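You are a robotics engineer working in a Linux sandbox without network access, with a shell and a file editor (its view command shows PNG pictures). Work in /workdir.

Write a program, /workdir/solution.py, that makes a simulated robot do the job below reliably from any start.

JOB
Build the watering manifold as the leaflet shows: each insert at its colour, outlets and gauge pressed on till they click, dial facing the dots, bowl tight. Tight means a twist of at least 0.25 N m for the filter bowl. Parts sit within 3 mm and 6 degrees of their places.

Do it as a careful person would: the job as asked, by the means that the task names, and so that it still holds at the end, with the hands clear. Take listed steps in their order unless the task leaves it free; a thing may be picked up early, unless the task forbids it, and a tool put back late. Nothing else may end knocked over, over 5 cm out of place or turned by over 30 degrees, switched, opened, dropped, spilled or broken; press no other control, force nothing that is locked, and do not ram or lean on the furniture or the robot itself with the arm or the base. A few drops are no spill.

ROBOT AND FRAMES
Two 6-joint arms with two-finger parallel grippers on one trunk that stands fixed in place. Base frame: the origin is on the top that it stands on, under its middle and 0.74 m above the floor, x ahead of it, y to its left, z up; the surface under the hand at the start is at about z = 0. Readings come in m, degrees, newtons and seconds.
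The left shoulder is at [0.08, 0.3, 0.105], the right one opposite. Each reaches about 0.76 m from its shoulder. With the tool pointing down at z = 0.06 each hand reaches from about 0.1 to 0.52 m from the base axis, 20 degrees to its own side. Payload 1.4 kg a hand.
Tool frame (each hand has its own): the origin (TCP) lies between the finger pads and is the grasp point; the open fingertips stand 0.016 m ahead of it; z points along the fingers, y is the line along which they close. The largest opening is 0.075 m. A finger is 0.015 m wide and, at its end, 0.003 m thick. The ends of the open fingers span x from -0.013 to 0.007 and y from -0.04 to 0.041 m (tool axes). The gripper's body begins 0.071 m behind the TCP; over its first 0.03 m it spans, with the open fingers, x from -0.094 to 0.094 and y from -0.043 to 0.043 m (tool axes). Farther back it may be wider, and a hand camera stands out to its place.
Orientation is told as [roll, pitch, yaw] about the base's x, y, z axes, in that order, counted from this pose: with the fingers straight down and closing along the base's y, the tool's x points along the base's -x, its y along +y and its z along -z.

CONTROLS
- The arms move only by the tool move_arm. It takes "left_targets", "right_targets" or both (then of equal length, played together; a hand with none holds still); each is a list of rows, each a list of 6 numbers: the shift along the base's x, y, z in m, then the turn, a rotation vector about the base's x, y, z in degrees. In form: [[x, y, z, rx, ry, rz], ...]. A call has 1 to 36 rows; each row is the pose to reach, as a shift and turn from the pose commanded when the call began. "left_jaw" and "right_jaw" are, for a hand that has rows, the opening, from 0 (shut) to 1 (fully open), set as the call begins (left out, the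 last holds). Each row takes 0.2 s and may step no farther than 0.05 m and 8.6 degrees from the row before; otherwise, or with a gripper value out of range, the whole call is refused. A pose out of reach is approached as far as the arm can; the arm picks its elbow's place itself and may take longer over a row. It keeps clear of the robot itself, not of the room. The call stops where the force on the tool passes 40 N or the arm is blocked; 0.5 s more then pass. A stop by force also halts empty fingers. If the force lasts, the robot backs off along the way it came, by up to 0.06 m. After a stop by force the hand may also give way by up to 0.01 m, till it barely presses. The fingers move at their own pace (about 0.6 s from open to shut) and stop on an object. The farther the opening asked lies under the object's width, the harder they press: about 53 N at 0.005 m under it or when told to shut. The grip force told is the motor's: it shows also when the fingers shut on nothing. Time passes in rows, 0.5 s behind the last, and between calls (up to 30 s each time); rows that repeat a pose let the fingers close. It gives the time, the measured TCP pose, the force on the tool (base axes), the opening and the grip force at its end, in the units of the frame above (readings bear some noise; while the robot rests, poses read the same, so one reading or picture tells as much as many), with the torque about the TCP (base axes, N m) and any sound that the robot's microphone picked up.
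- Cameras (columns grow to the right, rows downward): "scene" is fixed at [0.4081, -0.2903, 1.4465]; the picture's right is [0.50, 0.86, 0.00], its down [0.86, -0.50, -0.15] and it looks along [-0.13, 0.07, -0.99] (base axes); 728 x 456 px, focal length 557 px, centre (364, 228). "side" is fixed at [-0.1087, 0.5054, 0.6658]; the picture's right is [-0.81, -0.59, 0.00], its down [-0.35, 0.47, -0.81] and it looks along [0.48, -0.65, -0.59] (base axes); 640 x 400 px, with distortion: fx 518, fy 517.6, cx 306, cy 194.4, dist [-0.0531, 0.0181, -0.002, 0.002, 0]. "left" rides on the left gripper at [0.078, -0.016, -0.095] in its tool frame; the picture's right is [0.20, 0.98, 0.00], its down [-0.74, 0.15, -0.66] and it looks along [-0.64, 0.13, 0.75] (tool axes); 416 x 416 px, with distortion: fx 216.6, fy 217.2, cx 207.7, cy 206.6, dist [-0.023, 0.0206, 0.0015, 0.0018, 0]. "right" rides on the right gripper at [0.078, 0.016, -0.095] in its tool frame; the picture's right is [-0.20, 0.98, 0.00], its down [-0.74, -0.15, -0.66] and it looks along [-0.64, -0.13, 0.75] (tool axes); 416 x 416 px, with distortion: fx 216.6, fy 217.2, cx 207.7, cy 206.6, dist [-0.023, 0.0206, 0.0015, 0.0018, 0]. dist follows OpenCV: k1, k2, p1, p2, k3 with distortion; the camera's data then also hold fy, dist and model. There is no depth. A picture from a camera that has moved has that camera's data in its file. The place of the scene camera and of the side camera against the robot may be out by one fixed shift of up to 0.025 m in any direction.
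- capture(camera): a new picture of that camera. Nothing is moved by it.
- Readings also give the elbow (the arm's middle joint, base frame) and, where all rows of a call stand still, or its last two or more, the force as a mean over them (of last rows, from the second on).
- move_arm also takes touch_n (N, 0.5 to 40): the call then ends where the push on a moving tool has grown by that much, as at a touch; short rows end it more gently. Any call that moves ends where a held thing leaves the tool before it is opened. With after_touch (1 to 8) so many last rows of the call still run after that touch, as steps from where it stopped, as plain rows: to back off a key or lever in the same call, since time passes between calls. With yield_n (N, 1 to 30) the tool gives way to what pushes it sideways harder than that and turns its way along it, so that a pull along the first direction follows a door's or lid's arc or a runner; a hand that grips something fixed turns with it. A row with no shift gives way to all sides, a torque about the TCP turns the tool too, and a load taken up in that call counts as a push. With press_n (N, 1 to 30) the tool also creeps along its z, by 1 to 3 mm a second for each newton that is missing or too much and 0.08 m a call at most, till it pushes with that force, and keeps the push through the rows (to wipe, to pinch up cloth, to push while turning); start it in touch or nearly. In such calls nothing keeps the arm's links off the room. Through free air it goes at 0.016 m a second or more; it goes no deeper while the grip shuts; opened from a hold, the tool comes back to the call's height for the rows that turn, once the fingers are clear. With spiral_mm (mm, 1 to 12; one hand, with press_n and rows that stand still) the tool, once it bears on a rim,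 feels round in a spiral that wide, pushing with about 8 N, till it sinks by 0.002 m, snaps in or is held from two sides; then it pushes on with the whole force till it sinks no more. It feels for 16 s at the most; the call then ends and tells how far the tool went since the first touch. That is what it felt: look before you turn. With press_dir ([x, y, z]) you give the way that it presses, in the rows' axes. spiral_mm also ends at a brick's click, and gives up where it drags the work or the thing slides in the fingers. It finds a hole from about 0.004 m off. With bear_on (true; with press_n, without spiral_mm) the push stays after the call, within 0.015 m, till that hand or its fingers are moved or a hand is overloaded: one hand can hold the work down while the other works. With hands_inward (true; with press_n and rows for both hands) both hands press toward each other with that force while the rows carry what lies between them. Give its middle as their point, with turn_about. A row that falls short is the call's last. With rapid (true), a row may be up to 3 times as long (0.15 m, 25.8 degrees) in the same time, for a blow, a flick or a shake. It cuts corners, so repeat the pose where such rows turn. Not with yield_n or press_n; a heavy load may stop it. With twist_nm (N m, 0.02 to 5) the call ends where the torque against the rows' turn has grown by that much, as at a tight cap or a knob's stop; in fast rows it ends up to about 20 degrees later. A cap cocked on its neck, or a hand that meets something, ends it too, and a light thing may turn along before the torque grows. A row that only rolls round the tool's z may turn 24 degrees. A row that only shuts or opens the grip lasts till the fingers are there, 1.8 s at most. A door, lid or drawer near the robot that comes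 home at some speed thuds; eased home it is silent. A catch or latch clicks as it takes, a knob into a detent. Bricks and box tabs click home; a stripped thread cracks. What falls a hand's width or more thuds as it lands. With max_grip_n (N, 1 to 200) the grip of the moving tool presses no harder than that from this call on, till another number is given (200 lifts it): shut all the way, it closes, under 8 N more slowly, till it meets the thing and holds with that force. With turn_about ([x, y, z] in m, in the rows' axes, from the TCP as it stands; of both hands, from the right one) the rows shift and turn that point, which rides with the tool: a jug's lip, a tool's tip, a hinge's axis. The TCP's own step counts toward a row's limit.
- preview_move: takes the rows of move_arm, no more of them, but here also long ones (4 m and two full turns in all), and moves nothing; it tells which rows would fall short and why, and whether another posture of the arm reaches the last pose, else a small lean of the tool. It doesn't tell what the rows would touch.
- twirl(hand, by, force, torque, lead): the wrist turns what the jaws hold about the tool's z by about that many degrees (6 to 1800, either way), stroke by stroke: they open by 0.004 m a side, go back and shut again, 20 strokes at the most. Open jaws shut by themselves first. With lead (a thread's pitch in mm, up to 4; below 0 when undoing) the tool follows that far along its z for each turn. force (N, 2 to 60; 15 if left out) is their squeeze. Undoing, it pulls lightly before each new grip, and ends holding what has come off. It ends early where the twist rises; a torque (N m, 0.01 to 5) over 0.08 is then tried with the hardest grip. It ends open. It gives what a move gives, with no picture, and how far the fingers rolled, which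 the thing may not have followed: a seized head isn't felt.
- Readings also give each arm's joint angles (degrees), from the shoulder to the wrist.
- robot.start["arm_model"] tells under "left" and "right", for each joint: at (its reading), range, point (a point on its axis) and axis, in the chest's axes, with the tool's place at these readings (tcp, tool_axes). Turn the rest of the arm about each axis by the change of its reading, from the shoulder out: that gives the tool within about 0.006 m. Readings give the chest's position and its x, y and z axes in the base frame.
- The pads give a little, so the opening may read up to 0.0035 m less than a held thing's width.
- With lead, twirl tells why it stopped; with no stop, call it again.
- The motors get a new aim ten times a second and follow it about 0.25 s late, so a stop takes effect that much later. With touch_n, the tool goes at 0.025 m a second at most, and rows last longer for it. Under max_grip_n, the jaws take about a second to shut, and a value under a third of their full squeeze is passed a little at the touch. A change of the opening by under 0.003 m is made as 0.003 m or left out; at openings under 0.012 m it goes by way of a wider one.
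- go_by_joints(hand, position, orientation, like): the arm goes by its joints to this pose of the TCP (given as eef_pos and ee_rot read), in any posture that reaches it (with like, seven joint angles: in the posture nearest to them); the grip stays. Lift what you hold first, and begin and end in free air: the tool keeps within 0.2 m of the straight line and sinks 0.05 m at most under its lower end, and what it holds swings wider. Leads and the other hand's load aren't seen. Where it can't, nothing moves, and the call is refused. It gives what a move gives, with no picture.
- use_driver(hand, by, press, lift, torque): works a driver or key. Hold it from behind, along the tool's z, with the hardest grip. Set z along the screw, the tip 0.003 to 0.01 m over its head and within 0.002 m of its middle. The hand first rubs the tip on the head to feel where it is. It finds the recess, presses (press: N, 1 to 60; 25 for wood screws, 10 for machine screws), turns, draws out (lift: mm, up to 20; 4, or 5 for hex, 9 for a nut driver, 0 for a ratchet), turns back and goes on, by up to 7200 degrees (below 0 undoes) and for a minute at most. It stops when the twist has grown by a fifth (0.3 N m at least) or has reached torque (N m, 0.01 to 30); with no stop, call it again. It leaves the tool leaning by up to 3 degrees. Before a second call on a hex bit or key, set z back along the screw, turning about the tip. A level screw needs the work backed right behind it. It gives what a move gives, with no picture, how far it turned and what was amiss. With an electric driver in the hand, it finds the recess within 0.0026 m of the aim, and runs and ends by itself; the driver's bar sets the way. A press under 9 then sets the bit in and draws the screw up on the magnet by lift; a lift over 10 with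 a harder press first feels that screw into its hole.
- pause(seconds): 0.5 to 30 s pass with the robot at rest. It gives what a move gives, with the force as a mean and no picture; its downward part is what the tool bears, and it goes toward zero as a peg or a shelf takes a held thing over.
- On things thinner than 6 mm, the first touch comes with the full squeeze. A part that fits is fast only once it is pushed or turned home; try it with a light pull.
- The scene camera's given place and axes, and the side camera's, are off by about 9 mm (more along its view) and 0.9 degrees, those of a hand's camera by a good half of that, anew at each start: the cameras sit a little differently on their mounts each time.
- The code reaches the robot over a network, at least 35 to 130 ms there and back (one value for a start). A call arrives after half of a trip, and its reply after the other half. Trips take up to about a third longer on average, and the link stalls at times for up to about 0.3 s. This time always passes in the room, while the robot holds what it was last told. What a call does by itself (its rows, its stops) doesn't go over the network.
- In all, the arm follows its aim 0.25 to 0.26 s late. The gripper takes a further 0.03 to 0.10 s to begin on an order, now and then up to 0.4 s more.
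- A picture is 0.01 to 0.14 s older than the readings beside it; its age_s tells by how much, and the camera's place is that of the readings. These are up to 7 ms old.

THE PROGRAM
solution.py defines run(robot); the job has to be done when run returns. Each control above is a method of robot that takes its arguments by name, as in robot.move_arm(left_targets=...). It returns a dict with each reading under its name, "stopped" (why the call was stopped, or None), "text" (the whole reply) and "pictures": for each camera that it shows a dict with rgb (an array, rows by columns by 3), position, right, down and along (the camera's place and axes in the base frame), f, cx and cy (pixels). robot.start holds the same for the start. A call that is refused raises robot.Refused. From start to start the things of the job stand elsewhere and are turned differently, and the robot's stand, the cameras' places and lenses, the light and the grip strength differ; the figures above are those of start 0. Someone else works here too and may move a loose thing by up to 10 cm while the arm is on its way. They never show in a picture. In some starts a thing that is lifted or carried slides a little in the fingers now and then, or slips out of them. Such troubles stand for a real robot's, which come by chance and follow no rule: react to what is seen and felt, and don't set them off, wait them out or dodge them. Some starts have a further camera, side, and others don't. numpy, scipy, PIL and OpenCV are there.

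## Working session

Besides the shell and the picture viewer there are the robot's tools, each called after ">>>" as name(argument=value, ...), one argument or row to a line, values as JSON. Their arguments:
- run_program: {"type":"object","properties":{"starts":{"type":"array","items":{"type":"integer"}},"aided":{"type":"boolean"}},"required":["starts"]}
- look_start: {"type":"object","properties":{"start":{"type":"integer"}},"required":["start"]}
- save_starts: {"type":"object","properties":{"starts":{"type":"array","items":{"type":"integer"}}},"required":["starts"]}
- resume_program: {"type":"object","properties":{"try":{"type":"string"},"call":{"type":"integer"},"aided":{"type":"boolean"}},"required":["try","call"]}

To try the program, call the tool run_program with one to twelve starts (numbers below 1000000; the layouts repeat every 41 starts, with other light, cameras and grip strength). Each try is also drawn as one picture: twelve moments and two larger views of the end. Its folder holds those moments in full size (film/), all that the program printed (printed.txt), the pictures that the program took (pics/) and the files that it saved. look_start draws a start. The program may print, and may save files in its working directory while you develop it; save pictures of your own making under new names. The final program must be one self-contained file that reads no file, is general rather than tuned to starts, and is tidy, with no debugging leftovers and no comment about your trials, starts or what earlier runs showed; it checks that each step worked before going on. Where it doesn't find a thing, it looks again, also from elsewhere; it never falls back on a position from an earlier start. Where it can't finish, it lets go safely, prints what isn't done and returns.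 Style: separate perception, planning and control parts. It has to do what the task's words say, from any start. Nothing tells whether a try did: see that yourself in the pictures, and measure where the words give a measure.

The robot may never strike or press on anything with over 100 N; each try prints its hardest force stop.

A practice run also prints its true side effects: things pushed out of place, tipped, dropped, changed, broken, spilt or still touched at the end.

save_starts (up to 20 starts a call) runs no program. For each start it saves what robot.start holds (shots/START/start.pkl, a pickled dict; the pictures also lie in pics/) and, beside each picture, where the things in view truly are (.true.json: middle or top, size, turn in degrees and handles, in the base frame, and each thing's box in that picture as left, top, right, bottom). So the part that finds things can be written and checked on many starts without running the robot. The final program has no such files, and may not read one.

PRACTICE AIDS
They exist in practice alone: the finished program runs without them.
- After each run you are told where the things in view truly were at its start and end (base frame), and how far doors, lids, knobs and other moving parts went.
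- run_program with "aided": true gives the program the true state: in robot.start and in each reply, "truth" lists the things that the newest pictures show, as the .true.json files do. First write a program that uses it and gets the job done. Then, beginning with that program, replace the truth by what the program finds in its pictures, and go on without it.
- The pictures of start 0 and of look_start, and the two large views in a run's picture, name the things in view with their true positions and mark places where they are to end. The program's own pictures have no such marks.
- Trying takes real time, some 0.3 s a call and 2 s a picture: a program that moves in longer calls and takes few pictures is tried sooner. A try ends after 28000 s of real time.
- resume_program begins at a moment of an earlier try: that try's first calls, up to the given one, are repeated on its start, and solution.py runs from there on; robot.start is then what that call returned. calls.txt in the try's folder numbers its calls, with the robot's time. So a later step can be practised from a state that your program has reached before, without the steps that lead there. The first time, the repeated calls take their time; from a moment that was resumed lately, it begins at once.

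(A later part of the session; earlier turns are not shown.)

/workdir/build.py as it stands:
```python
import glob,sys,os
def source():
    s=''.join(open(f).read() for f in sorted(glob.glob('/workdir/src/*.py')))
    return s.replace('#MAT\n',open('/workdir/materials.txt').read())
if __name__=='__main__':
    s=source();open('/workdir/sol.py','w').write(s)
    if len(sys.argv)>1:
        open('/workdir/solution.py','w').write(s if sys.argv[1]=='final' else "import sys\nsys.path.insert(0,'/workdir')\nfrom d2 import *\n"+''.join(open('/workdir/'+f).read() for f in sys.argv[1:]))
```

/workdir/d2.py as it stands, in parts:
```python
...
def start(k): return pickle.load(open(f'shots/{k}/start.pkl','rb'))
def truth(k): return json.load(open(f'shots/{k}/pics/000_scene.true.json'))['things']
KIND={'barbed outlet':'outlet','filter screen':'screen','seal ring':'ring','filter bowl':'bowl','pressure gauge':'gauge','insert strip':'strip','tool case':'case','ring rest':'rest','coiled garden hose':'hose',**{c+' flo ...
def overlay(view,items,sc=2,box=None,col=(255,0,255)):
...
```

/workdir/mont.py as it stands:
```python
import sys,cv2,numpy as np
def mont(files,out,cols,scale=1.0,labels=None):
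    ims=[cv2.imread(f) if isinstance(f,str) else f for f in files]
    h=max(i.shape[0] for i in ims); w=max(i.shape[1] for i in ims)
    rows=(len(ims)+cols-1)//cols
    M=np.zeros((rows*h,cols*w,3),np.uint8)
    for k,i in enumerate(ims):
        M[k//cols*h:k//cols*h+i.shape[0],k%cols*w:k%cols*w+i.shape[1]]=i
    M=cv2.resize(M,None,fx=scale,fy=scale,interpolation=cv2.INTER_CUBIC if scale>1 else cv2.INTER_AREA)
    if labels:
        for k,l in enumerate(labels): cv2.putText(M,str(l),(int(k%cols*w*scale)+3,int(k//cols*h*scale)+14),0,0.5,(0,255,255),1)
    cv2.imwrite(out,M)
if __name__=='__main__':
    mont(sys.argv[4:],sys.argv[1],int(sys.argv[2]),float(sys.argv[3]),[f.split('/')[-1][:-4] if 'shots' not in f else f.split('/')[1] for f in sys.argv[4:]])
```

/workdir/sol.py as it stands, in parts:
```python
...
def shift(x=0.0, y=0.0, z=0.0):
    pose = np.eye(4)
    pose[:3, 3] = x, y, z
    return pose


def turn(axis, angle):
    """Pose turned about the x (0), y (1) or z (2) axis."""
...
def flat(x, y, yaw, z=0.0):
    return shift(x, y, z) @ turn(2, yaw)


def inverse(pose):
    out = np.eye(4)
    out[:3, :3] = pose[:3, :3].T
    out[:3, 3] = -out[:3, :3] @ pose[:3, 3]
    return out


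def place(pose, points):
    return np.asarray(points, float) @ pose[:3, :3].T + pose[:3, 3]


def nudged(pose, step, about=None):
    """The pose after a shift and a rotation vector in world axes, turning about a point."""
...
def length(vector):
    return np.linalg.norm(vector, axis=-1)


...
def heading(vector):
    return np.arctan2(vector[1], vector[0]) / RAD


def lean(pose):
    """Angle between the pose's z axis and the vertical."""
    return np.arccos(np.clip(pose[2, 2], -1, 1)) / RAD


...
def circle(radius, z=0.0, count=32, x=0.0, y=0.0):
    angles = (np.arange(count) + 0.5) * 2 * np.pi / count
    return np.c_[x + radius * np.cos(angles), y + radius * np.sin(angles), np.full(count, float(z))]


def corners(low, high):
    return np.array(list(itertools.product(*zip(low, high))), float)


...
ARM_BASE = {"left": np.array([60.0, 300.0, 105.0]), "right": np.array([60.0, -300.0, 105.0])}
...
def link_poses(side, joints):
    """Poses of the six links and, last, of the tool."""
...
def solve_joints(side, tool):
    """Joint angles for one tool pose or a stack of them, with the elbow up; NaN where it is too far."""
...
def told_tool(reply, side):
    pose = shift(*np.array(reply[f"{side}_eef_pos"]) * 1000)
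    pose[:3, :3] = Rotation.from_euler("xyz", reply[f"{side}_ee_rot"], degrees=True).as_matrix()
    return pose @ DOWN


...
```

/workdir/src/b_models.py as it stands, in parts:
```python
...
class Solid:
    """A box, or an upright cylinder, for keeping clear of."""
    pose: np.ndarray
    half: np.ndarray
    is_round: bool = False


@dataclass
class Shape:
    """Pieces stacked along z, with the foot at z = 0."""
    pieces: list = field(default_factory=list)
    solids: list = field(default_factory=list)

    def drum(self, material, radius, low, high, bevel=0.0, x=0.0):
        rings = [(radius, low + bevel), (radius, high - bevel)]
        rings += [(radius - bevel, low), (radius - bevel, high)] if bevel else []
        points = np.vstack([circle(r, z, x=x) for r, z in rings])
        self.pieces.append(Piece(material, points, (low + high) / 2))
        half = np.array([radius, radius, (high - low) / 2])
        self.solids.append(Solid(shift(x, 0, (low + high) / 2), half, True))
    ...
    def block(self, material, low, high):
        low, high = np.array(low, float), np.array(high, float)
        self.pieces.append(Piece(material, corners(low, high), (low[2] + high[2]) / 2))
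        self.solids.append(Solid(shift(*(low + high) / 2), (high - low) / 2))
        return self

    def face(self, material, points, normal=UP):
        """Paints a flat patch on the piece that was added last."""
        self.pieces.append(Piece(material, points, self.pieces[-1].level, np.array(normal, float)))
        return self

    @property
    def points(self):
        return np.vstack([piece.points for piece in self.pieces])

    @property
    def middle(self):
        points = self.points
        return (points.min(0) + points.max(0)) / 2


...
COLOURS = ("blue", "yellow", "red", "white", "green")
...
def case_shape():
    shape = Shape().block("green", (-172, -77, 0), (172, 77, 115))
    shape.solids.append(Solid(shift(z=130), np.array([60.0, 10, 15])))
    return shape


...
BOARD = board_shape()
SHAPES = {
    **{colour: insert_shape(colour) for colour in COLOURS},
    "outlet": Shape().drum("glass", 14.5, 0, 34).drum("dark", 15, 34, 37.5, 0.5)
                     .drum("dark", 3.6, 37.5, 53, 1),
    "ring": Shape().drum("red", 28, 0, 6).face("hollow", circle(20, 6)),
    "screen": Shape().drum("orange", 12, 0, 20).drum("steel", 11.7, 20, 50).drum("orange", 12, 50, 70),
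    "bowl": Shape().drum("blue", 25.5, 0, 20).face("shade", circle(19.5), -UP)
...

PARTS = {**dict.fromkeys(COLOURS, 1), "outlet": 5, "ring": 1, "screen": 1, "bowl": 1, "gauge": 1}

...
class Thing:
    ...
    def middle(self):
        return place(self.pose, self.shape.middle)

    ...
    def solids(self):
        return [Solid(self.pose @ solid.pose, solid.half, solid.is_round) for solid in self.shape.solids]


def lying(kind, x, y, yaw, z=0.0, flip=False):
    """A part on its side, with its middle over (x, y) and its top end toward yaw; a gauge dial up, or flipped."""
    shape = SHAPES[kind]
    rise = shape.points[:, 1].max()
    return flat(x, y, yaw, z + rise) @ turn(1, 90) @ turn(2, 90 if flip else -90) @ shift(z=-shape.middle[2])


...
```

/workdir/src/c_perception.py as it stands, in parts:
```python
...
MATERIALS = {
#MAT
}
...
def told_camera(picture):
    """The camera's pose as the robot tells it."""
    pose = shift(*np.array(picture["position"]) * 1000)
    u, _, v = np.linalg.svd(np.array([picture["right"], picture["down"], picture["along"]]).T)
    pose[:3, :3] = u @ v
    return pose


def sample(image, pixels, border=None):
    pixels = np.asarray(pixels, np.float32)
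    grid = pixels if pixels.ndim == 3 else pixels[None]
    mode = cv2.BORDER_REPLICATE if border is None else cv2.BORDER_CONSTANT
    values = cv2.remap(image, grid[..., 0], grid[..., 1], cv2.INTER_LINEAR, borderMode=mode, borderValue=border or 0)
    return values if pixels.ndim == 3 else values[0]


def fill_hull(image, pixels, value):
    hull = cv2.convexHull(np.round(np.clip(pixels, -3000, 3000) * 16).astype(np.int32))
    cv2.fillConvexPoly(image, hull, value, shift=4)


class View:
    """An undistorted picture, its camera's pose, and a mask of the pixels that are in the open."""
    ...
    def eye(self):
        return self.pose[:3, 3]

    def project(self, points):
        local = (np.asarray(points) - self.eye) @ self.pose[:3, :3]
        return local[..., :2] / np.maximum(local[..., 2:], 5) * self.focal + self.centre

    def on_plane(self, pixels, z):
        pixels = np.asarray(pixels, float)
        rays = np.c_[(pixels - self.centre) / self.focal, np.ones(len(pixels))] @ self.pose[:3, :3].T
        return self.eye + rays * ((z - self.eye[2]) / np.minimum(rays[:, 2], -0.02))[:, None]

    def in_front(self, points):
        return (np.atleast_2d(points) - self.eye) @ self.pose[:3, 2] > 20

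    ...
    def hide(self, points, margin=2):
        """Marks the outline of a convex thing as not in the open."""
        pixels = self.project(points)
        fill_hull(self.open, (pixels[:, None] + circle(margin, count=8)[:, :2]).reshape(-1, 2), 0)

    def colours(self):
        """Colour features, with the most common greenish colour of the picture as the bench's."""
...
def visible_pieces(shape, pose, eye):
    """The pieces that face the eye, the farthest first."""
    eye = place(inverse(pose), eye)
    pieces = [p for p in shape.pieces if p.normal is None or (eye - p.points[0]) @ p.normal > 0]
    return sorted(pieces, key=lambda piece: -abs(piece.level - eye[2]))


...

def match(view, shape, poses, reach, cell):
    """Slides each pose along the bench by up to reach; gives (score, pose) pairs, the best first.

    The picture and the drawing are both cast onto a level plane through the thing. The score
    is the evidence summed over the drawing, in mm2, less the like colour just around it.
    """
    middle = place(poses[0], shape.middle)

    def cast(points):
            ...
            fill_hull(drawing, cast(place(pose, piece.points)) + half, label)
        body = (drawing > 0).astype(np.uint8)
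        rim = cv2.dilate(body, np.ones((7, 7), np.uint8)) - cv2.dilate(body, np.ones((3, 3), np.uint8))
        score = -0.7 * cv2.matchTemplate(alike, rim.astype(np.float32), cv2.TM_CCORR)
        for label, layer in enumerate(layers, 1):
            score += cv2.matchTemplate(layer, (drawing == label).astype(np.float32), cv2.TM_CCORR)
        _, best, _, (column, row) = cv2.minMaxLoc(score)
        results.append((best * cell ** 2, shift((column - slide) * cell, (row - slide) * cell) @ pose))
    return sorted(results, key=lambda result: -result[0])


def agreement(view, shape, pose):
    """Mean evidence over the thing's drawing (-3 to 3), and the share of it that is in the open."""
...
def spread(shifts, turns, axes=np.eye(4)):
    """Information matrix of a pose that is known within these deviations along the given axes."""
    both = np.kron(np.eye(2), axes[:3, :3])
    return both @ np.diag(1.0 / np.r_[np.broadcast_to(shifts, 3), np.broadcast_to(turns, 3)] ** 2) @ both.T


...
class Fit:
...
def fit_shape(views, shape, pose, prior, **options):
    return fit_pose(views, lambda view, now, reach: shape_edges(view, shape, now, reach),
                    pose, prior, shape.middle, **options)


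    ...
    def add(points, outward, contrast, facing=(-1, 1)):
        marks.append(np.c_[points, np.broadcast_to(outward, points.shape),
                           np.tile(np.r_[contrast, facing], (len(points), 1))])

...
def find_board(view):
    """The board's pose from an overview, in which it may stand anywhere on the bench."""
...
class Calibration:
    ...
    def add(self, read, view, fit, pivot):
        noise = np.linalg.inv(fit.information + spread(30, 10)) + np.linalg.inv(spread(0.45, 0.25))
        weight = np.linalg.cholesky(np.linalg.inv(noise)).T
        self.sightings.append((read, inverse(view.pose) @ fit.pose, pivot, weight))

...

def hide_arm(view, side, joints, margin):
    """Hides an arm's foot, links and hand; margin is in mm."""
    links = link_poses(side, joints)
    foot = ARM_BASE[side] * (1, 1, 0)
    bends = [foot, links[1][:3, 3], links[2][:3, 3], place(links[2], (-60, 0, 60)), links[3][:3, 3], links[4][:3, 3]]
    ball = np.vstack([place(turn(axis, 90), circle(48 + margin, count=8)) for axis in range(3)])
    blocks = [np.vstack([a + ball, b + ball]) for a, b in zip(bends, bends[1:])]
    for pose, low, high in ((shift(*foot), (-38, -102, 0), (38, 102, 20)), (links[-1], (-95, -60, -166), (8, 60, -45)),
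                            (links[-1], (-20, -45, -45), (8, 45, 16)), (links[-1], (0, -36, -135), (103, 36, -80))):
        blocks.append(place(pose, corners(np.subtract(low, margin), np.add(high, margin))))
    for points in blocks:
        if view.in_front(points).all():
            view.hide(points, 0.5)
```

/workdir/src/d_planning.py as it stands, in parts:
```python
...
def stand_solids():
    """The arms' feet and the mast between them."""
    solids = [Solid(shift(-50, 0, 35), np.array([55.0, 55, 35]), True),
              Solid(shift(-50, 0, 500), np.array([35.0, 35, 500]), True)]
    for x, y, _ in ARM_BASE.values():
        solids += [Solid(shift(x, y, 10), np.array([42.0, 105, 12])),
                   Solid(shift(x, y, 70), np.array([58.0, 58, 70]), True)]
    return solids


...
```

View /workdir/v/a.png

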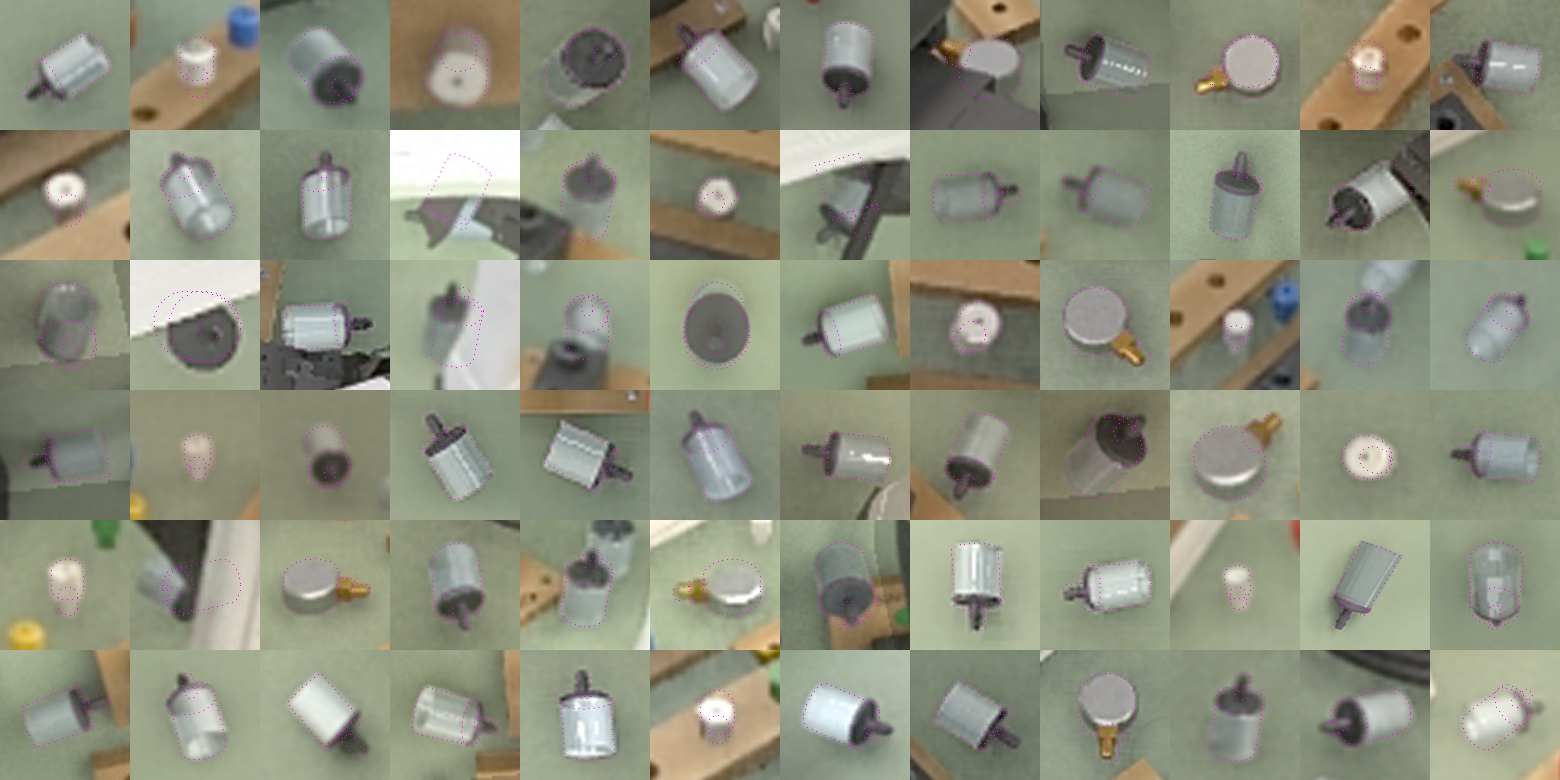

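```bash
cd /workdir && cat > train.py <<'EOF'
from d2 import *
LAB=pickle.load(open('lab.pkl','rb'))
import os
if os.path.exists('lab2.pkl'):
    for k,v in pickle.load(open('lab2.pkl','rb')).items(): LAB.setdefault(k,[]).extend(v)
USE={'bench':(.6,[('bench','b')]),'wood':(.12,[('wood','board'),('wood','strip'),('hollow','ring')]),'dark':(.1,[('dark','board'),('dark','outlet'),('dark','hose')]),
'blue':(.01,[('blue','blue'),('blue','bowl'),('blue','board')]),'yellow':(.01,[('yellow','yellow'),('yellow','board')]),'red':(.01,[('red','red'),('red','ring'),('red','board')]),
'white':(.02,[('white','white'),('white','gauge'),('white','board')]),'green':(.01,[('green','green'),('green','board')]),'orange':(.01,[('orange','screen')]),'brass':(.01,[('brass','gauge'),('brass','board')]),
'glass':(.02,[('glass','outlet')]),'steel':(.02,[('steel','gauge')]),'mesh':(.005,[('steel','screen'),('mesh','screen')]),'paint':(.03,[('green','case'),('paint','case')])}
out='';rng=np.random.default_rng(0)
for m,(share,keys) in USE.items():
    X=[np.vstack([a[rng.integers(len(a),size=30)] for s,a in LAB[k] if len(a)>2]) for k in keys if k in LAB];x=np.vstack(X)
    mu=np.median(x,0);C=np.cov(x.T)
    for i in range(30):
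        d=x-mu;w=(4+3)/(4+(d@np.linalg.inv(C)*d).sum(1));mu=w@x/w.sum();C=(d.T*w)@d/len(x)
    C=C*1.3**2+np.diag([.012,.015,.08])**2;s=np.sqrt(np.diag(C));R=C/np.outer(s,s)
    f=lambda v,n:'('+', '.join(('%.*f'%(n,a)).replace('-0.000','0.000') for a in v)+')'
    out+='    "%s": (%g, %s, %s, %s),\n'%(m,share,f(mu,3),f(s,3),f([R[0,1],R[0,2],R[1,2]],2))
open('materials.txt','w').write(out);print(out)
EOF
python3 train.py
python3 - <<'EOF'
s=open('/workdir/src/b_models.py').read()
s=s.replace('Shape().block("green", (-172','Shape().block("paint", (-172').replace('.drum("steel", 11.7, 20, 50)','.drum("mesh", 11.7, 20, 50)')
open('/workdir/src/b_models.py','w').write(s)
s=open('/workdir/src/c_perception.py').read()
a=s.index('\n\ndef hide_arm(')
s=s[:a]+'''

def hide_arm(view, side, joints, margin):
    """Hides the grey pixels on an arm's foot, links and hand; margin is in mm."""
    links = link_poses(side, joints)
    foot = ARM_BASE[side] * (1, 1, 0)
    bends = [foot, links[1][:3, 3], links[2][:3, 3], place(links[2], (-60, 0, 60)), links[3][:3, 3], links[4][:3, 3]]
    ball = np.vstack([place(turn(axis, 90), circle(48 + margin, count=8)) for axis in range(3)])
    blocks = [np.vstack([a + ball, b + ball]) for a, b in zip(bends, bends[1:])]
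    for pose, low, high in ((shift(*foot), (-38, -102, 0), (38, 102, 20)), (links[-1], (-95, -60, -166), (8, 60, -45)),
                            (links[-1], (-20, -45, -45), (8, 45, 16)), (links[-1], (0, -36, -135), (103, 36, -80))):
        blocks.append(place(pose, corners(np.subtract(low, margin), np.add(high, margin))))
    hide_grey(view, blocks)


def hide_grey(view, blocks):
    covered = np.zeros(view.open.shape, np.uint8)
    for points in blocks:
        if view.in_front(points).all():
            fill_hull(covered, view.project(points), 1)
    grey = np.max([view.evidence(material) for material in ("dark", "white", "steel", "glass")], axis=0) > -0.5
    view.open[(covered > 0) & (cv2.dilate(grey.astype(np.uint8), np.ones((3, 3), np.uint8)) > 0)] = 0


def hide_robot(view, postures, margin):
    for side, joints in postures.items():
        hide_arm(view, side, joints, margin)
    hide_grey(view, [np.vstack([circle(50 + margin, z, 12, MAST_X) for z in (low, low + 100)])
                     for low in range(0, 1400, 100)])


# ----- Finding the things on the bench. -----

def find_large(view, kind, board):
    """The leaflet, the tool case or the hose, wherever it is around the board; None if it isn't seen."""
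    shape, about = SHAPES[kind], place(board, BOARD.middle)
    yaws = {"leaflet": range(0, 360, 10), "case": range(0, 180, 10), "hose": [0]}[kind]
    options = match(view, shape, [flat(*about[:2], yaw) for yaw in yaws], 720, 10)
    if kind == "leaflet":
        options = [option for option in options if (option[1][:3, 3] - about) @ option[1][:3, 1] > 100] or options
    score, pose = match(view, shape, [options[0][1] @ turn(2, yaw) for yaw in range(-6, 7, 2)], 30, 4)[0]
    if score < {"leaflet": 30000, "case": 20000, "hose": 8000}[kind]:
        return None
    return Thing(kind, fit_shape([view], shape, pose, spread((10, 10, 0.1), (0.01, 0.01, 3))).pose)


def blobs(view, materials, size, height, area, count):
    """The likeliest places (x, y) for a patch of these materials, about size mm wide, at that height."""
    (x0, y0), (x1, y1), cell = *area, size / 6
    grid = np.dstack(np.meshgrid(np.arange(x0, x1, cell), np.arange(y0, y1, cell), height))
    evidence = np.max([view.evidence(material) for material in materials], axis=0)
    strength = sample(np.maximum(evidence, -0.5) * view.open, view.project(grid), 0)
    strength *= (grid - view.eye) @ view.pose[:3, 2] > 40
    strength = cv2.GaussianBlur(strength, (0, 0), 1.8)
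    peaks = (strength >= cv2.dilate(strength, np.ones((9, 9), np.uint8))) & (strength > 0.3)
    return grid[peaks][np.argsort(-strength[peaks])[:count], :2]


# For each kind: the materials that give it away, their patch's size and height.
TELLTALES = {
    "strip": (("wood",), 60, 18), "holder": (("wood",), 45, 22), "rest": (("wood",), 36, 10),
    "bowl": (("blue",), 50, 30), "ring": (("red",), 70, 10), "screen": (("orange",), 24, 35),
    "gauge": (("steel", "white"), 36, 20), "outlet": (("glass", "dark"), 30, 22),
    **{colour: ((colour,), 15, 20) for colour in COLOURS},
}


def sockets(kind, things):
    """The poses in which a part stands in or on the thing that is made for it."""
    poses = []
    for thing in things:
        if thing.kind == "strip" and kind in COLOURS:
            poses += [thing.pose @ shift(x, 0, STRIP_FLOOR) for x in STRIP_HOLES]
        if thing.kind == "holder" and kind == "gauge":
            poses.append(thing.pose @ shift(z=HOLDER_FLOOR))
    return poses


def resting_poses(kind, x, y, things, step):
    """The ways in which a thing may rest at a place."""
    z = 0.0
    for thing in things:
        if thing.kind in ("board", "strip", "holder") and kind in PARTS:
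            solid = thing.solids[0]
            if (np.abs(place(inverse(solid.pose), (x, y, 0))[:2]) < solid.half[:2]).all():
                z = 2 * solid.half[2]
    if kind == "ring":
        return [flat(x, y, 0, z), flat(x, y, 0, RING_REST)]
    if kind not in PARTS:
        return [flat(x, y, yaw) for yaw in np.arange(0, {"strip": 180, "holder": 90, "rest": 1}[kind], step / 3)]
    yaws = np.arange(0, 360, step)
    upright = [flat(x, y, 0, z)] + [pose for pose in sockets(kind, things) if length(pose[:2, 3] - (x, y)) < 20]
    poses = [pose @ turn(2, yaw) for pose in upright for yaw in (yaws if kind == "gauge" else [0])]
    for level in {0.0, z}:
        poses += [lying(kind, x, y, yaw, level, flip) for yaw in yaws for flip in range(1 + (kind == "gauge"))]
    if kind in COLOURS or kind == "bowl":
        poses.append(flat(x, y, 0, z + 2 * SHAPES[kind].middle[2]) @ turn(0, 180))
    return poses


@dataclass
class Sighting:
    thing: Thing
    score: float
    quality: float
    share: float


def sight_thing(view, kind, x, y, things):
    """The best reading of a thing of this kind near a place."""
    shape = SHAPES[kind]
    size = length(np.ptp(shape.points, axis=0))
    cell = max(size / 32, 0.7 * length(view.eye - (x, y, 20)) / view.focal[0])
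    reach = 8 + size / 3
    ranked = []
    for level, group in itertools.groupby(resting_poses(kind, x, y, things, 20), lambda p: round(place(p, shape.middle)[2])):
        ranked += match(view, shape, list(group), reach, cell, (x, y))
    score, pose = max(ranked, key=lambda result: result[0])
    turned = [nudged(pose, (0, 0, 0, 0, 0, yaw), place(pose, shape.middle)) for yaw in (0, -7, 7, -3, 3)]
    score, pose = match(view, shape, turned, 3 * cell, cell)[0]
    return Sighting(Thing(kind, pose), score, *agreement(view, shape, pose))
'''
s=s.replace('''def match(view, shape, poses, reach, cell):''','''def match(view, shape, poses, reach, cell, around=None):''')
open('/workdir/src/c_perception.py','w').write(s)
EOF
```

```text
    "bench": (0.6, (0.000, 0.000, 0.019), (0.017, 0.021, 0.172), (0.14, 0.21, 0.36)),
    "wood": (0.12, (0.312, -0.176, -0.092), (0.044, 0.049, 0.241), (-0.41, -0.42, 0.38)),
    "dark": (0.1, (0.037, 0.113, -0.805), (0.041, 0.074, 0.307), (0.60, 0.01, -0.02)),
    "blue": (0.01, (-0.250, 0.564, -0.425), (0.094, 0.094, 0.233), (-0.55, 0.23, 0.14)),
    "yellow": (0.01, (0.248, -0.853, -0.103), (0.040, 0.269, 0.237), (-0.72, -0.40, 0.53)),
    "red": (0.01, (0.886, -0.010, -0.466), (0.209, 0.084, 0.226), (0.40, -0.49, 0.06)),
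    "white": (0.02, (0.114, 0.112, 0.252), (0.029, 0.032, 0.231), (-0.45, -0.37, 0.56)),
    "green": (0.01, (-0.394, -0.374, -0.531), (0.135, 0.088, 0.275), (0.36, 0.15, 0.66)),
    "orange": (0.01, (0.579, -0.432, -0.510), (0.125, 0.208, 0.417), (-0.80, -0.55, 0.35)),
    "brass": (0.01, (0.275, -0.522, -0.427), (0.073, 0.215, 0.386), (-0.66, -0.35, 0.33)),
    "glass": (0.02, (0.002, 0.161, -0.001), (0.030, 0.049, 0.291), (0.04, 0.43, 0.49)),
    "steel": (0.02, (0.074, 0.143, -0.026), (0.039, 0.076, 0.299), (0.10, 0.20, 0.75)),
    "mesh": (0.005, (0.113, -0.013, -0.459), (0.093, 0.052, 0.153), (-0.70, 0.05, 0.19)),
    "paint": (0.03, (-0.136, -0.142, -0.457), (0.046, 0.065, 0.222), (0.76, 0.35, 0.40)),
```

```bash
cd /workdir && python3 - <<'EOF'
s=open('/workdir/train.py').read()
s=s.replace("open('materials.txt'","out+='    \"shadow\": (0.1, (0.000, 0.000, -0.500), (0.022, 0.032, 0.280), (0.30, 0.00, 0.00)),\\n'\nopen('materials.txt'").replace(";print(out)","")
open('/workdir/train.py','w').write(s)
s=open('/workdir/src/b_models.py').read()
s=s.replace('''    pose: np.ndarray
    mounted: bool = False

    @property
    def shape(self):
        return BOARD if self.kind == "board" else SHAPES[self.kind]

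    @property
    def middle(self):
        return place(self.pose, self.shape.middle)

    @property
    def points(self):
        return place(self.pose, self.shape.points)
''','''    pose: np.ndarray
    sunk: bool = False          # its stem is in a hole
    mounted: bool = False

    @property
    def shape(self):
        """What can be seen of it."""
        return Shape(SHAPES[self.kind].pieces[1:], SHAPES[self.kind].solids) if self.sunk else SHAPES[self.kind]

    @property
    def middle(self):
        return place(self.pose, SHAPES[self.kind].middle)

    @property
    def points(self):
        return place(self.pose, SHAPES[self.kind].points)
''').replace("SHAPES = {\n","SHAPES = {\n    \"board\": BOARD,\n")
s=s.replace('PARTS = {','''STRIP_HOLES, STRIP_FLOOR, HOLDER_FLOOR, RING_REST = (-84, -42, 0, 42, 84), 6.0, 9.0, 8.0
MAST_X = -50.0
PARTS = {''')
s=s.replace('''    @property
    def points(self):
        return np.vstack([piece''','''    @functools.cached_property
    def points(self):
        return np.vstack([piece''').replace('''    @property
    def middle(self):
        points = self.points
        return (points.min(0) + points.max(0)) / 2''','''    @functools.cached_property
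    def middle(self):
        return (self.points.min(0) + self.points.max(0)) / 2''')
open('/workdir/src/b_models.py','w').write(s)
s=open('/workdir/src/d_planning.py').read().replace('shift(-50, 0,','shift(MAST_X, 0,');open('/workdir/src/d_planning.py','w').write(s)
s=open('/workdir/src/c_perception.py').read()
s=s.replace('reach, cell, around=None):','reach, cell):')
a=s.index('def blobs(')
s=s[:a]+'''def explain(view, thing, margin):
    """Hides the pixels on and around a known thing that have its colours."""
    if not view.in_front(thing.middle)[0]:
        return
    pad = circle(1.5 + margin * view.focal[0] / length(thing.middle - view.eye), count=8)[:, :2]
    for piece in visible_pieces(thing.shape, thing.pose, view.eye):
        if piece.material in MATERIALS:
            covered = np.zeros(view.open.shape, np.uint8)
            fill_hull(covered, (view.project(place(thing.pose, piece.points))[:, None] + pad).reshape(-1, 2), 1)
            alike = np.max([view.evidence(name) for name in LOOKALIKES.get(piece.material, [piece.material])], axis=0)
            view.open[(covered > 0) & (cv2.dilate((alike > -0.3).astype(np.uint8), np.ones((2, 2))) > 0)] = 0
    if thing.kind == "leaflet":
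        view.hide(thing.middle + 0.97 * (thing.points - thing.middle), 0)


LOOKALIKES = {"glass": ("glass", "white", "steel"), "steel": ("steel", "white", "glass", "dark"),
              "white": ("white", "steel"), "brass": ("brass", "yellow", "orange"), "paint": ("paint", "green"),
              "dark": ("dark", "steel"), "orange": ("orange", "red", "brass"), "red": ("red", "orange")}

# For each kind: the materials that give it away, the size of their patch, and the agreement that it needs.
TELLTALES = {
    "strip": (("wood",), 70, 1.0), "holder": (("wood",), 45, 1.0), "rest": (("wood",), 36, 1.0),
    "bowl": (("blue",), 50, 1.5), "ring": (("red",), 70, 1.2), "screen": (("orange",), 24, 0.8),
    "gauge": (("steel", "white"), 36, 0.6), "outlet": (("glass", "dark"), 28, 0.5),
    **{colour: ((colour,), 14, 1.0) for colour in COLOURS},
}


def blobs(view, kind, area, count):
    """The likeliest points, just over the bench, for a thing of this kind."""
    materials, size, _ = TELLTALES[kind]
    (x0, y0), (x1, y1) = area
    grid = np.dstack(np.meshgrid(np.arange(x0, x1, size / 6), np.arange(y0, y1, size / 6), 18))
    evidence = np.max([view.evidence(material) for material in materials], axis=0)
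    strength = sample(np.maximum(evidence, -0.5) * view.open, view.project(grid), 0)
    strength = cv2.GaussianBlur(strength * ((grid - view.eye) @ view.pose[:3, 2] > 40), (0, 0), 1.8)
    peaks = (strength >= cv2.dilate(strength, np.ones((9, 9), np.uint8))) & (strength > 0.3)
    return grid[peaks][np.argsort(-strength[peaks])[:count]]


def stances(kind):
    """The ways in which a thing rests on a level top, each with how common it is."""
    if kind not in PARTS or kind == "ring":
        return [(turn(2, yaw), 1) for yaw in range(0, {"strip": 180, "holder": 90}.get(kind, 1), 6)]
    yaws, tall = range(0, 360, 20), 2 * SHAPES[kind].middle[2]
    ways = [(turn(2, yaw), 1) for yaw in (yaws if kind == "gauge" else [0])]
    ways += [(lying(kind, 0, 0, yaw, 0, flip), 1) for yaw in yaws for flip in range(1 + (kind == "gauge"))]
    if kind in (*COLOURS, "bowl"):
        ways.append((shift(z=tall) @ turn(0, 180), 0.85))
    if kind in COLOURS:
        ways += [(shift(z=3) @ turn(2, yaw) @ turn(1, 40), 0.85) for yaw in range(0, 360, 30)]
    return ways


def tops_under(point, things, margin):
    """The heights of the flat wooden tops that lie under a point, and of the bench if it shows there."""
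    tops, bare = [], True
    for thing in things:
        if thing.kind in ("board", "strip", "holder"):
            solid = thing.solids[0]
            outside = (np.abs(place(inverse(solid.pose), point)) - solid.half)[:2].max()
            tops += [2 * solid.half[2]] * int(outside < margin)
            bare &= outside > -margin
    return tops + [0.0] * int(bare)


def sockets(kind, things):
    """The points at which a part's foot stands in the thing that is made for it."""
    points = []
    for thing in things:
        if thing.kind == "strip" and kind in COLOURS:
            points += [place(thing.pose, (x, 0, STRIP_FLOOR)) for x in STRIP_HOLES]
        if thing.kind == "holder" and kind == "gauge":
            points.append(place(thing.pose, (0, 0, HOLDER_FLOOR)))
    return points


@dataclass
class Sighting:
    thing: Thing
    score: float


def sight_thing(view, kind, point, things):
    """The best reading of a thing of this kind that shows near the point."""
    size = length(np.ptp(SHAPES[kind].points, axis=0))
    pixel = length(view.eye - point) / view.focal[0]
    cell, reach = max(size / 36, 0.7 * pixel), 6 + size / (3 if kind == "strip" else 4)
    levels = [(z, False) for z in tops_under(point, things, 30)] if kind in PARTS else [(0.0, False)]
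    levels += [(RING_REST, False)] * (kind == "ring")
    holes = [hole for hole in sockets(kind, things) if length((hole - point)[:2]) < 45]
    levels += [(hole[2], True) for hole in holes[:1]]
    best = Sighting(None, 0.0)
    for z, sunk in levels:
        shape = Thing(kind, np.eye(4), sunk).shape
        ways = [(shift(z=z) @ pose, share) for pose, share in stances(kind) if not sunk or lean(pose) < 1]
        middles = [place(pose, shape.middle) for pose, _ in ways]
        poses = [shift(*view.on_plane(view.project([point]), middle[2])[0] - middle) @ pose
                 for middle, (pose, _) in zip(middles, ways)]
        for (score, pose), (_, share) in zip(match(view, shape, poses, reach, cell, False), ways):
            thing = Thing(kind, pose, sunk)
            if sunk:
                fits = min(length(hole - pose[:3, 3]) for hole in holes) < 3 + 1.5 * pixel
            else:
                fits = kind not in PARTS or z in (RING_REST, *tops_under(thing.middle, things, pixel))
            score *= share * (1.1 if sunk or z == RING_REST else 0.85 if z else 1)
            if fits and score > best.score:
                best = Sighting(thing, score)
    if best.thing is not None and len(stances(kind)) > 1:
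        thing = best.thing
        turned = [nudged(thing.pose, (0, 0, 0, 0, 0, yaw), thing.middle) for yaw in (0, -3, 3, -6, 6, -9, 9)]
        thing.pose = match(view, thing.shape, turned, 2 * cell, cell)[0][1]
    return best


def find_things(view, wanted, known, area):
    """Finds up to so many things of each wanted kind, the plainest first, and hides them in the view."""
    found = []
    sightings = [sight_thing(view, kind, point, known)
                 for kind, count in wanted.items() for point in blobs(view, kind, area, count + 3)]
    for sighting in sorted(sightings, key=lambda seen: -seen.score):
        thing = sighting.thing
        if thing is None or sum(other.kind == thing.kind for other in found) >= wanted[thing.kind]:
            continue
        thing.quality, thing.share = agreement(view, thing.shape, thing.pose)
        if thing.share > 0.5 and thing.quality > TELLTALES[thing.kind][2]:
            found.append(thing)
            explain(view, thing, 1.5)
    return found
'''
s=s.replace('''def match(view, shape, poses, reach, cell):
    """Slides each pose along the bench by up to reach; gives (score, pose) pairs, the best first.''','''def match(view, shape, poses, reach, cell, ranked=True):
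    """Slides each pose along the bench by up to reach; gives (score, pose) pairs, if ranked the best first.''')
s=s.replace("    return sorted(results, key=lambda result: -result[0])","    return sorted(results, key=lambda result: -result[0]) if ranked else results")
open('/workdir/src/c_perception.py','w').write(s)
EOF
python3 train.py; python3 build.py; cat > t8.py <<'EOF'
from d2 import *
import os,sys
def scene_world(k):
    S=start(k);p=S['pictures']['scene'];v=View(p,told_camera(p));b=find_board(v).pose;board=flat(*b[:2,3],heading(b[:,0]));v.pose=board@inverse(b)@v.pose
    hide_robot(v,{s:solve_joints(s,told_tool(S,s)) for s in('left','right')},30)
    known=[Thing('board',board)];explain(v,known[0],1)
    for kind in('leaflet','case','hose'):
        t=find_large(v,kind,board)
        if t: known.append(t);explain(v,t,8)
    area=((-60,-780),(760,330))
    known+=find_things(v,{'strip':1,'holder':1},known,area);known+=find_things(v,PARTS,known,area);known+=find_things(v,{'rest':1},known,area)
    return v,known
if __name__=='__main__':
    ims=[];W={};Q={}
    for k in range(41):
        t0=time.time();v,known=scene_world(k);W[k]=known;T=[t for t in truth(k) if KIND.get(t['name']) in PARTS];P=[t for t in known if t.kind in PARTS]
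        off=np.median([t.middle-np.array(u['centre'])*1000 for t in P for u in T if KIND[u['name']]==t.kind and t.kind!='outlet'],0);off[2]=0;msg='';used=set()
        for u in T:
            c=np.array(u['centre'])*1000+off;m=[t for t in P if t.kind==KIND[u['name']] and length((t.middle-c)[:2])<22]
            if not m: msg+=' MISS '+KIND[u['name']];continue
            t=m[0];used.add(t);Q.setdefault(t.kind,[]).append(t.quality)
            if abs(t.middle[2]-c[2])>4 or abs(lean(t.pose)-u['tilt'])>20: msg+=' pose %s(%d/%d z%d/%d)'%(t.kind,lean(t.pose),u['tilt'],t.middle[2],c[2])
        for t in P:
            if t not in used: msg+=' FALSE %s %.1f/%.1f'%(t.kind,t.quality,t.share)
        print(k,'%.1fs'%(time.time()-t0),'no:',[x for x in('leaflet','case','hose','strip','holder') if x not in[t.kind for t in known]],msg)
        cv2.imwrite(f'v/s{k}.png',overlay(v,[(t.shape,t.pose) for t in known],1.1,col=(255,0,255)))
    print({k:np.percentile(q,[0,10,50]).round(1).tolist() for k,q in Q.items()});pickle.dump(W,open('worlds.pkl','wb'))
EOF
python3 t8.py
```

```text
0 2.4s no: []  MISS blue MISS yellow MISS white MISS screen MISS outlet MISS gauge FALSE outlet 1.9/1.2 FALSE white 1.5/0.7
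1 2.4s no: []  MISS blue pose red(90/0 z8/14) MISS outlet FALSE outlet 1.7/1.1
2 2.8s no: []  MISS blue MISS outlet MISS outlet
3 1.8s no: []  MISS blue MISS white MISS outlet MISS outlet MISS gauge
4 2.4s no: []  MISS blue MISS outlet
5 2.3s no: []  MISS blue pose white(90/0 z8/14) MISS outlet MISS outlet MISS outlet MISS outlet pose gauge(90/0 z10/34) FALSE outlet 1.5/0.9
6 2.2s no: []  MISS blue pose white(90/0 z8/14) MISS outlet MISS outlet MISS outlet FALSE outlet 1.8/1.1
7 2.1s no: []  MISS blue pose yellow(90/0 z8/14) MISS outlet FALSE outlet 1.8/0.9
8 2.5s no: []  MISS blue MISS outlet MISS outlet MISS outlet MISS outlet
9 2.2s no: []  MISS blue pose yellow(90/0 z8/14) MISS white MISS outlet MISS outlet MISS outlet MISS outlet FALSE white 2.9/1.1 FALSE outlet 1.4/0.7
10 2.3s no: []  MISS blue MISS outlet MISS outlet
11 1.1s no: ['hose']  MISS blue pose yellow(90/0 z8/14) MISS white MISS outlet MISS outlet MISS outlet MISS outlet MISS outlet MISS gauge
12 2.1s no: []  MISS blue MISS outlet MISS outlet
13 2.3s no: []  MISS blue pose red(90/0 z26/20) MISS outlet pose gauge(90/101 z10/19) FALSE outlet 1.8/0.8
14 2.2s no: []  MISS blue pose white(0/0 z14/20) pose green(0/0 z14/20) MISS screen FALSE screen 1.6/1.0
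15 2.1s no: []  MISS blue MISS outlet FALSE outlet 1.6/0.6
16 2.2s no: []  MISS blue pose yellow(90/0 z8/14) MISS outlet MISS outlet FALSE outlet 1.3/0.7
17 2.1s no: []  MISS blue pose yellow(90/0 z8/14) MISS outlet MISS outlet FALSE outlet 1.6/1.1
18 1.7s no: []  MISS blue MISS outlet MISS outlet MISS outlet MISS outlet FALSE outlet 1.5/1.1 FALSE outlet 1.2/1.1
19 2.1s no: []  MISS blue pose green(90/0 z8/14) MISS screen MISS outlet FALSE outlet 1.1/0.7
20 2.1s no: []  MISS blue MISS outlet MISS outlet MISS outlet FALSE outlet 2.0/0.6
21 2.2s no: []  MISS blue MISS outlet MISS outlet MISS outlet
22 2.1s no: []  MISS blue pose yellow(90/0 z8/14) pose red(90/0 z26/20) MISS white MISS outlet MISS outlet FALSE white 2.9/1.1 FALSE outlet 1.8/1.1
23 2.2s no: []  MISS blue pose white(40/0 z13/14) pose gauge(90/100 z10/16)
24 2.4s no: []  MISS blue pose yellow(90/0 z8/14) MISS outlet FALSE outlet 2.0/1.0
25 2.2s no: []  MISS blue MISS outlet FALSE outlet 1.3/0.8
26 2.5s no: []  MISS blue pose white(90/0 z8/14) MISS outlet FALSE outlet 1.2/0.9
27 2.1s no: []  MISS blue MISS yellow MISS white MISS green MISS screen MISS gauge
28 2.2s no: []  MISS blue MISS outlet FALSE outlet 1.9/0.8
29 2.1s no: []  MISS blue MISS outlet MISS outlet FALSE outlet 2.0/1.1
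30 2.1s no: []  MISS blue MISS screen MISS outlet MISS outlet MISS outlet FALSE outlet 1.7/1.1 FALSE outlet 1.0/1.1
31 2.1s no: []  MISS blue MISS outlet FALSE outlet 1.6/1.1
32 2.2s no: []  MISS blue
33 2.2s no: []  MISS blue MISS outlet MISS outlet FALSE outlet 1.9/1.1 FALSE outlet 2.1/0.6
34 2.0s no: []  MISS blue MISS outlet FALSE outlet 1.4/0.7
35 2.2s no: []  MISS blue pose yellow(90/0 z8/14) MISS outlet FALSE outlet 1.0/0.7
36 2.5s no: []  MISS blue pose white(90/36 z8/14) MISS green MISS outlet MISS outlet MISS outlet FALSE outlet 1.4/1.1
37 2.1s no: []  MISS blue MISS white MISS outlet FALSE white 2.9/1.2
38 2.0s no: []  MISS blue pose red(90/0 z26/20) MISS outlet MISS outlet MISS outlet FALSE outlet 1.9/1.1
39 2.1s no: []  MISS blue MISS outlet MISS outlet FALSE outlet 1.5/0.7
40 2.1s no: []  MISS blue
{'red': [2.2, 2.5, 2.7], 'green': [1.1, 1.4, 2.0], 'ring': [2.5, 2.6, 2.7], 'outlet': [1.0, 1.6, 2.2], 'bowl': [2.3, 2.4, 2.5], 'yellow': [2.4, 2.5, 2.9], 'white': [1.3, 1.6, 2.3], 'screen': [0.9, 1.2, 1.7], 'gauge': [1.7, 2.0, 2.3]}
```

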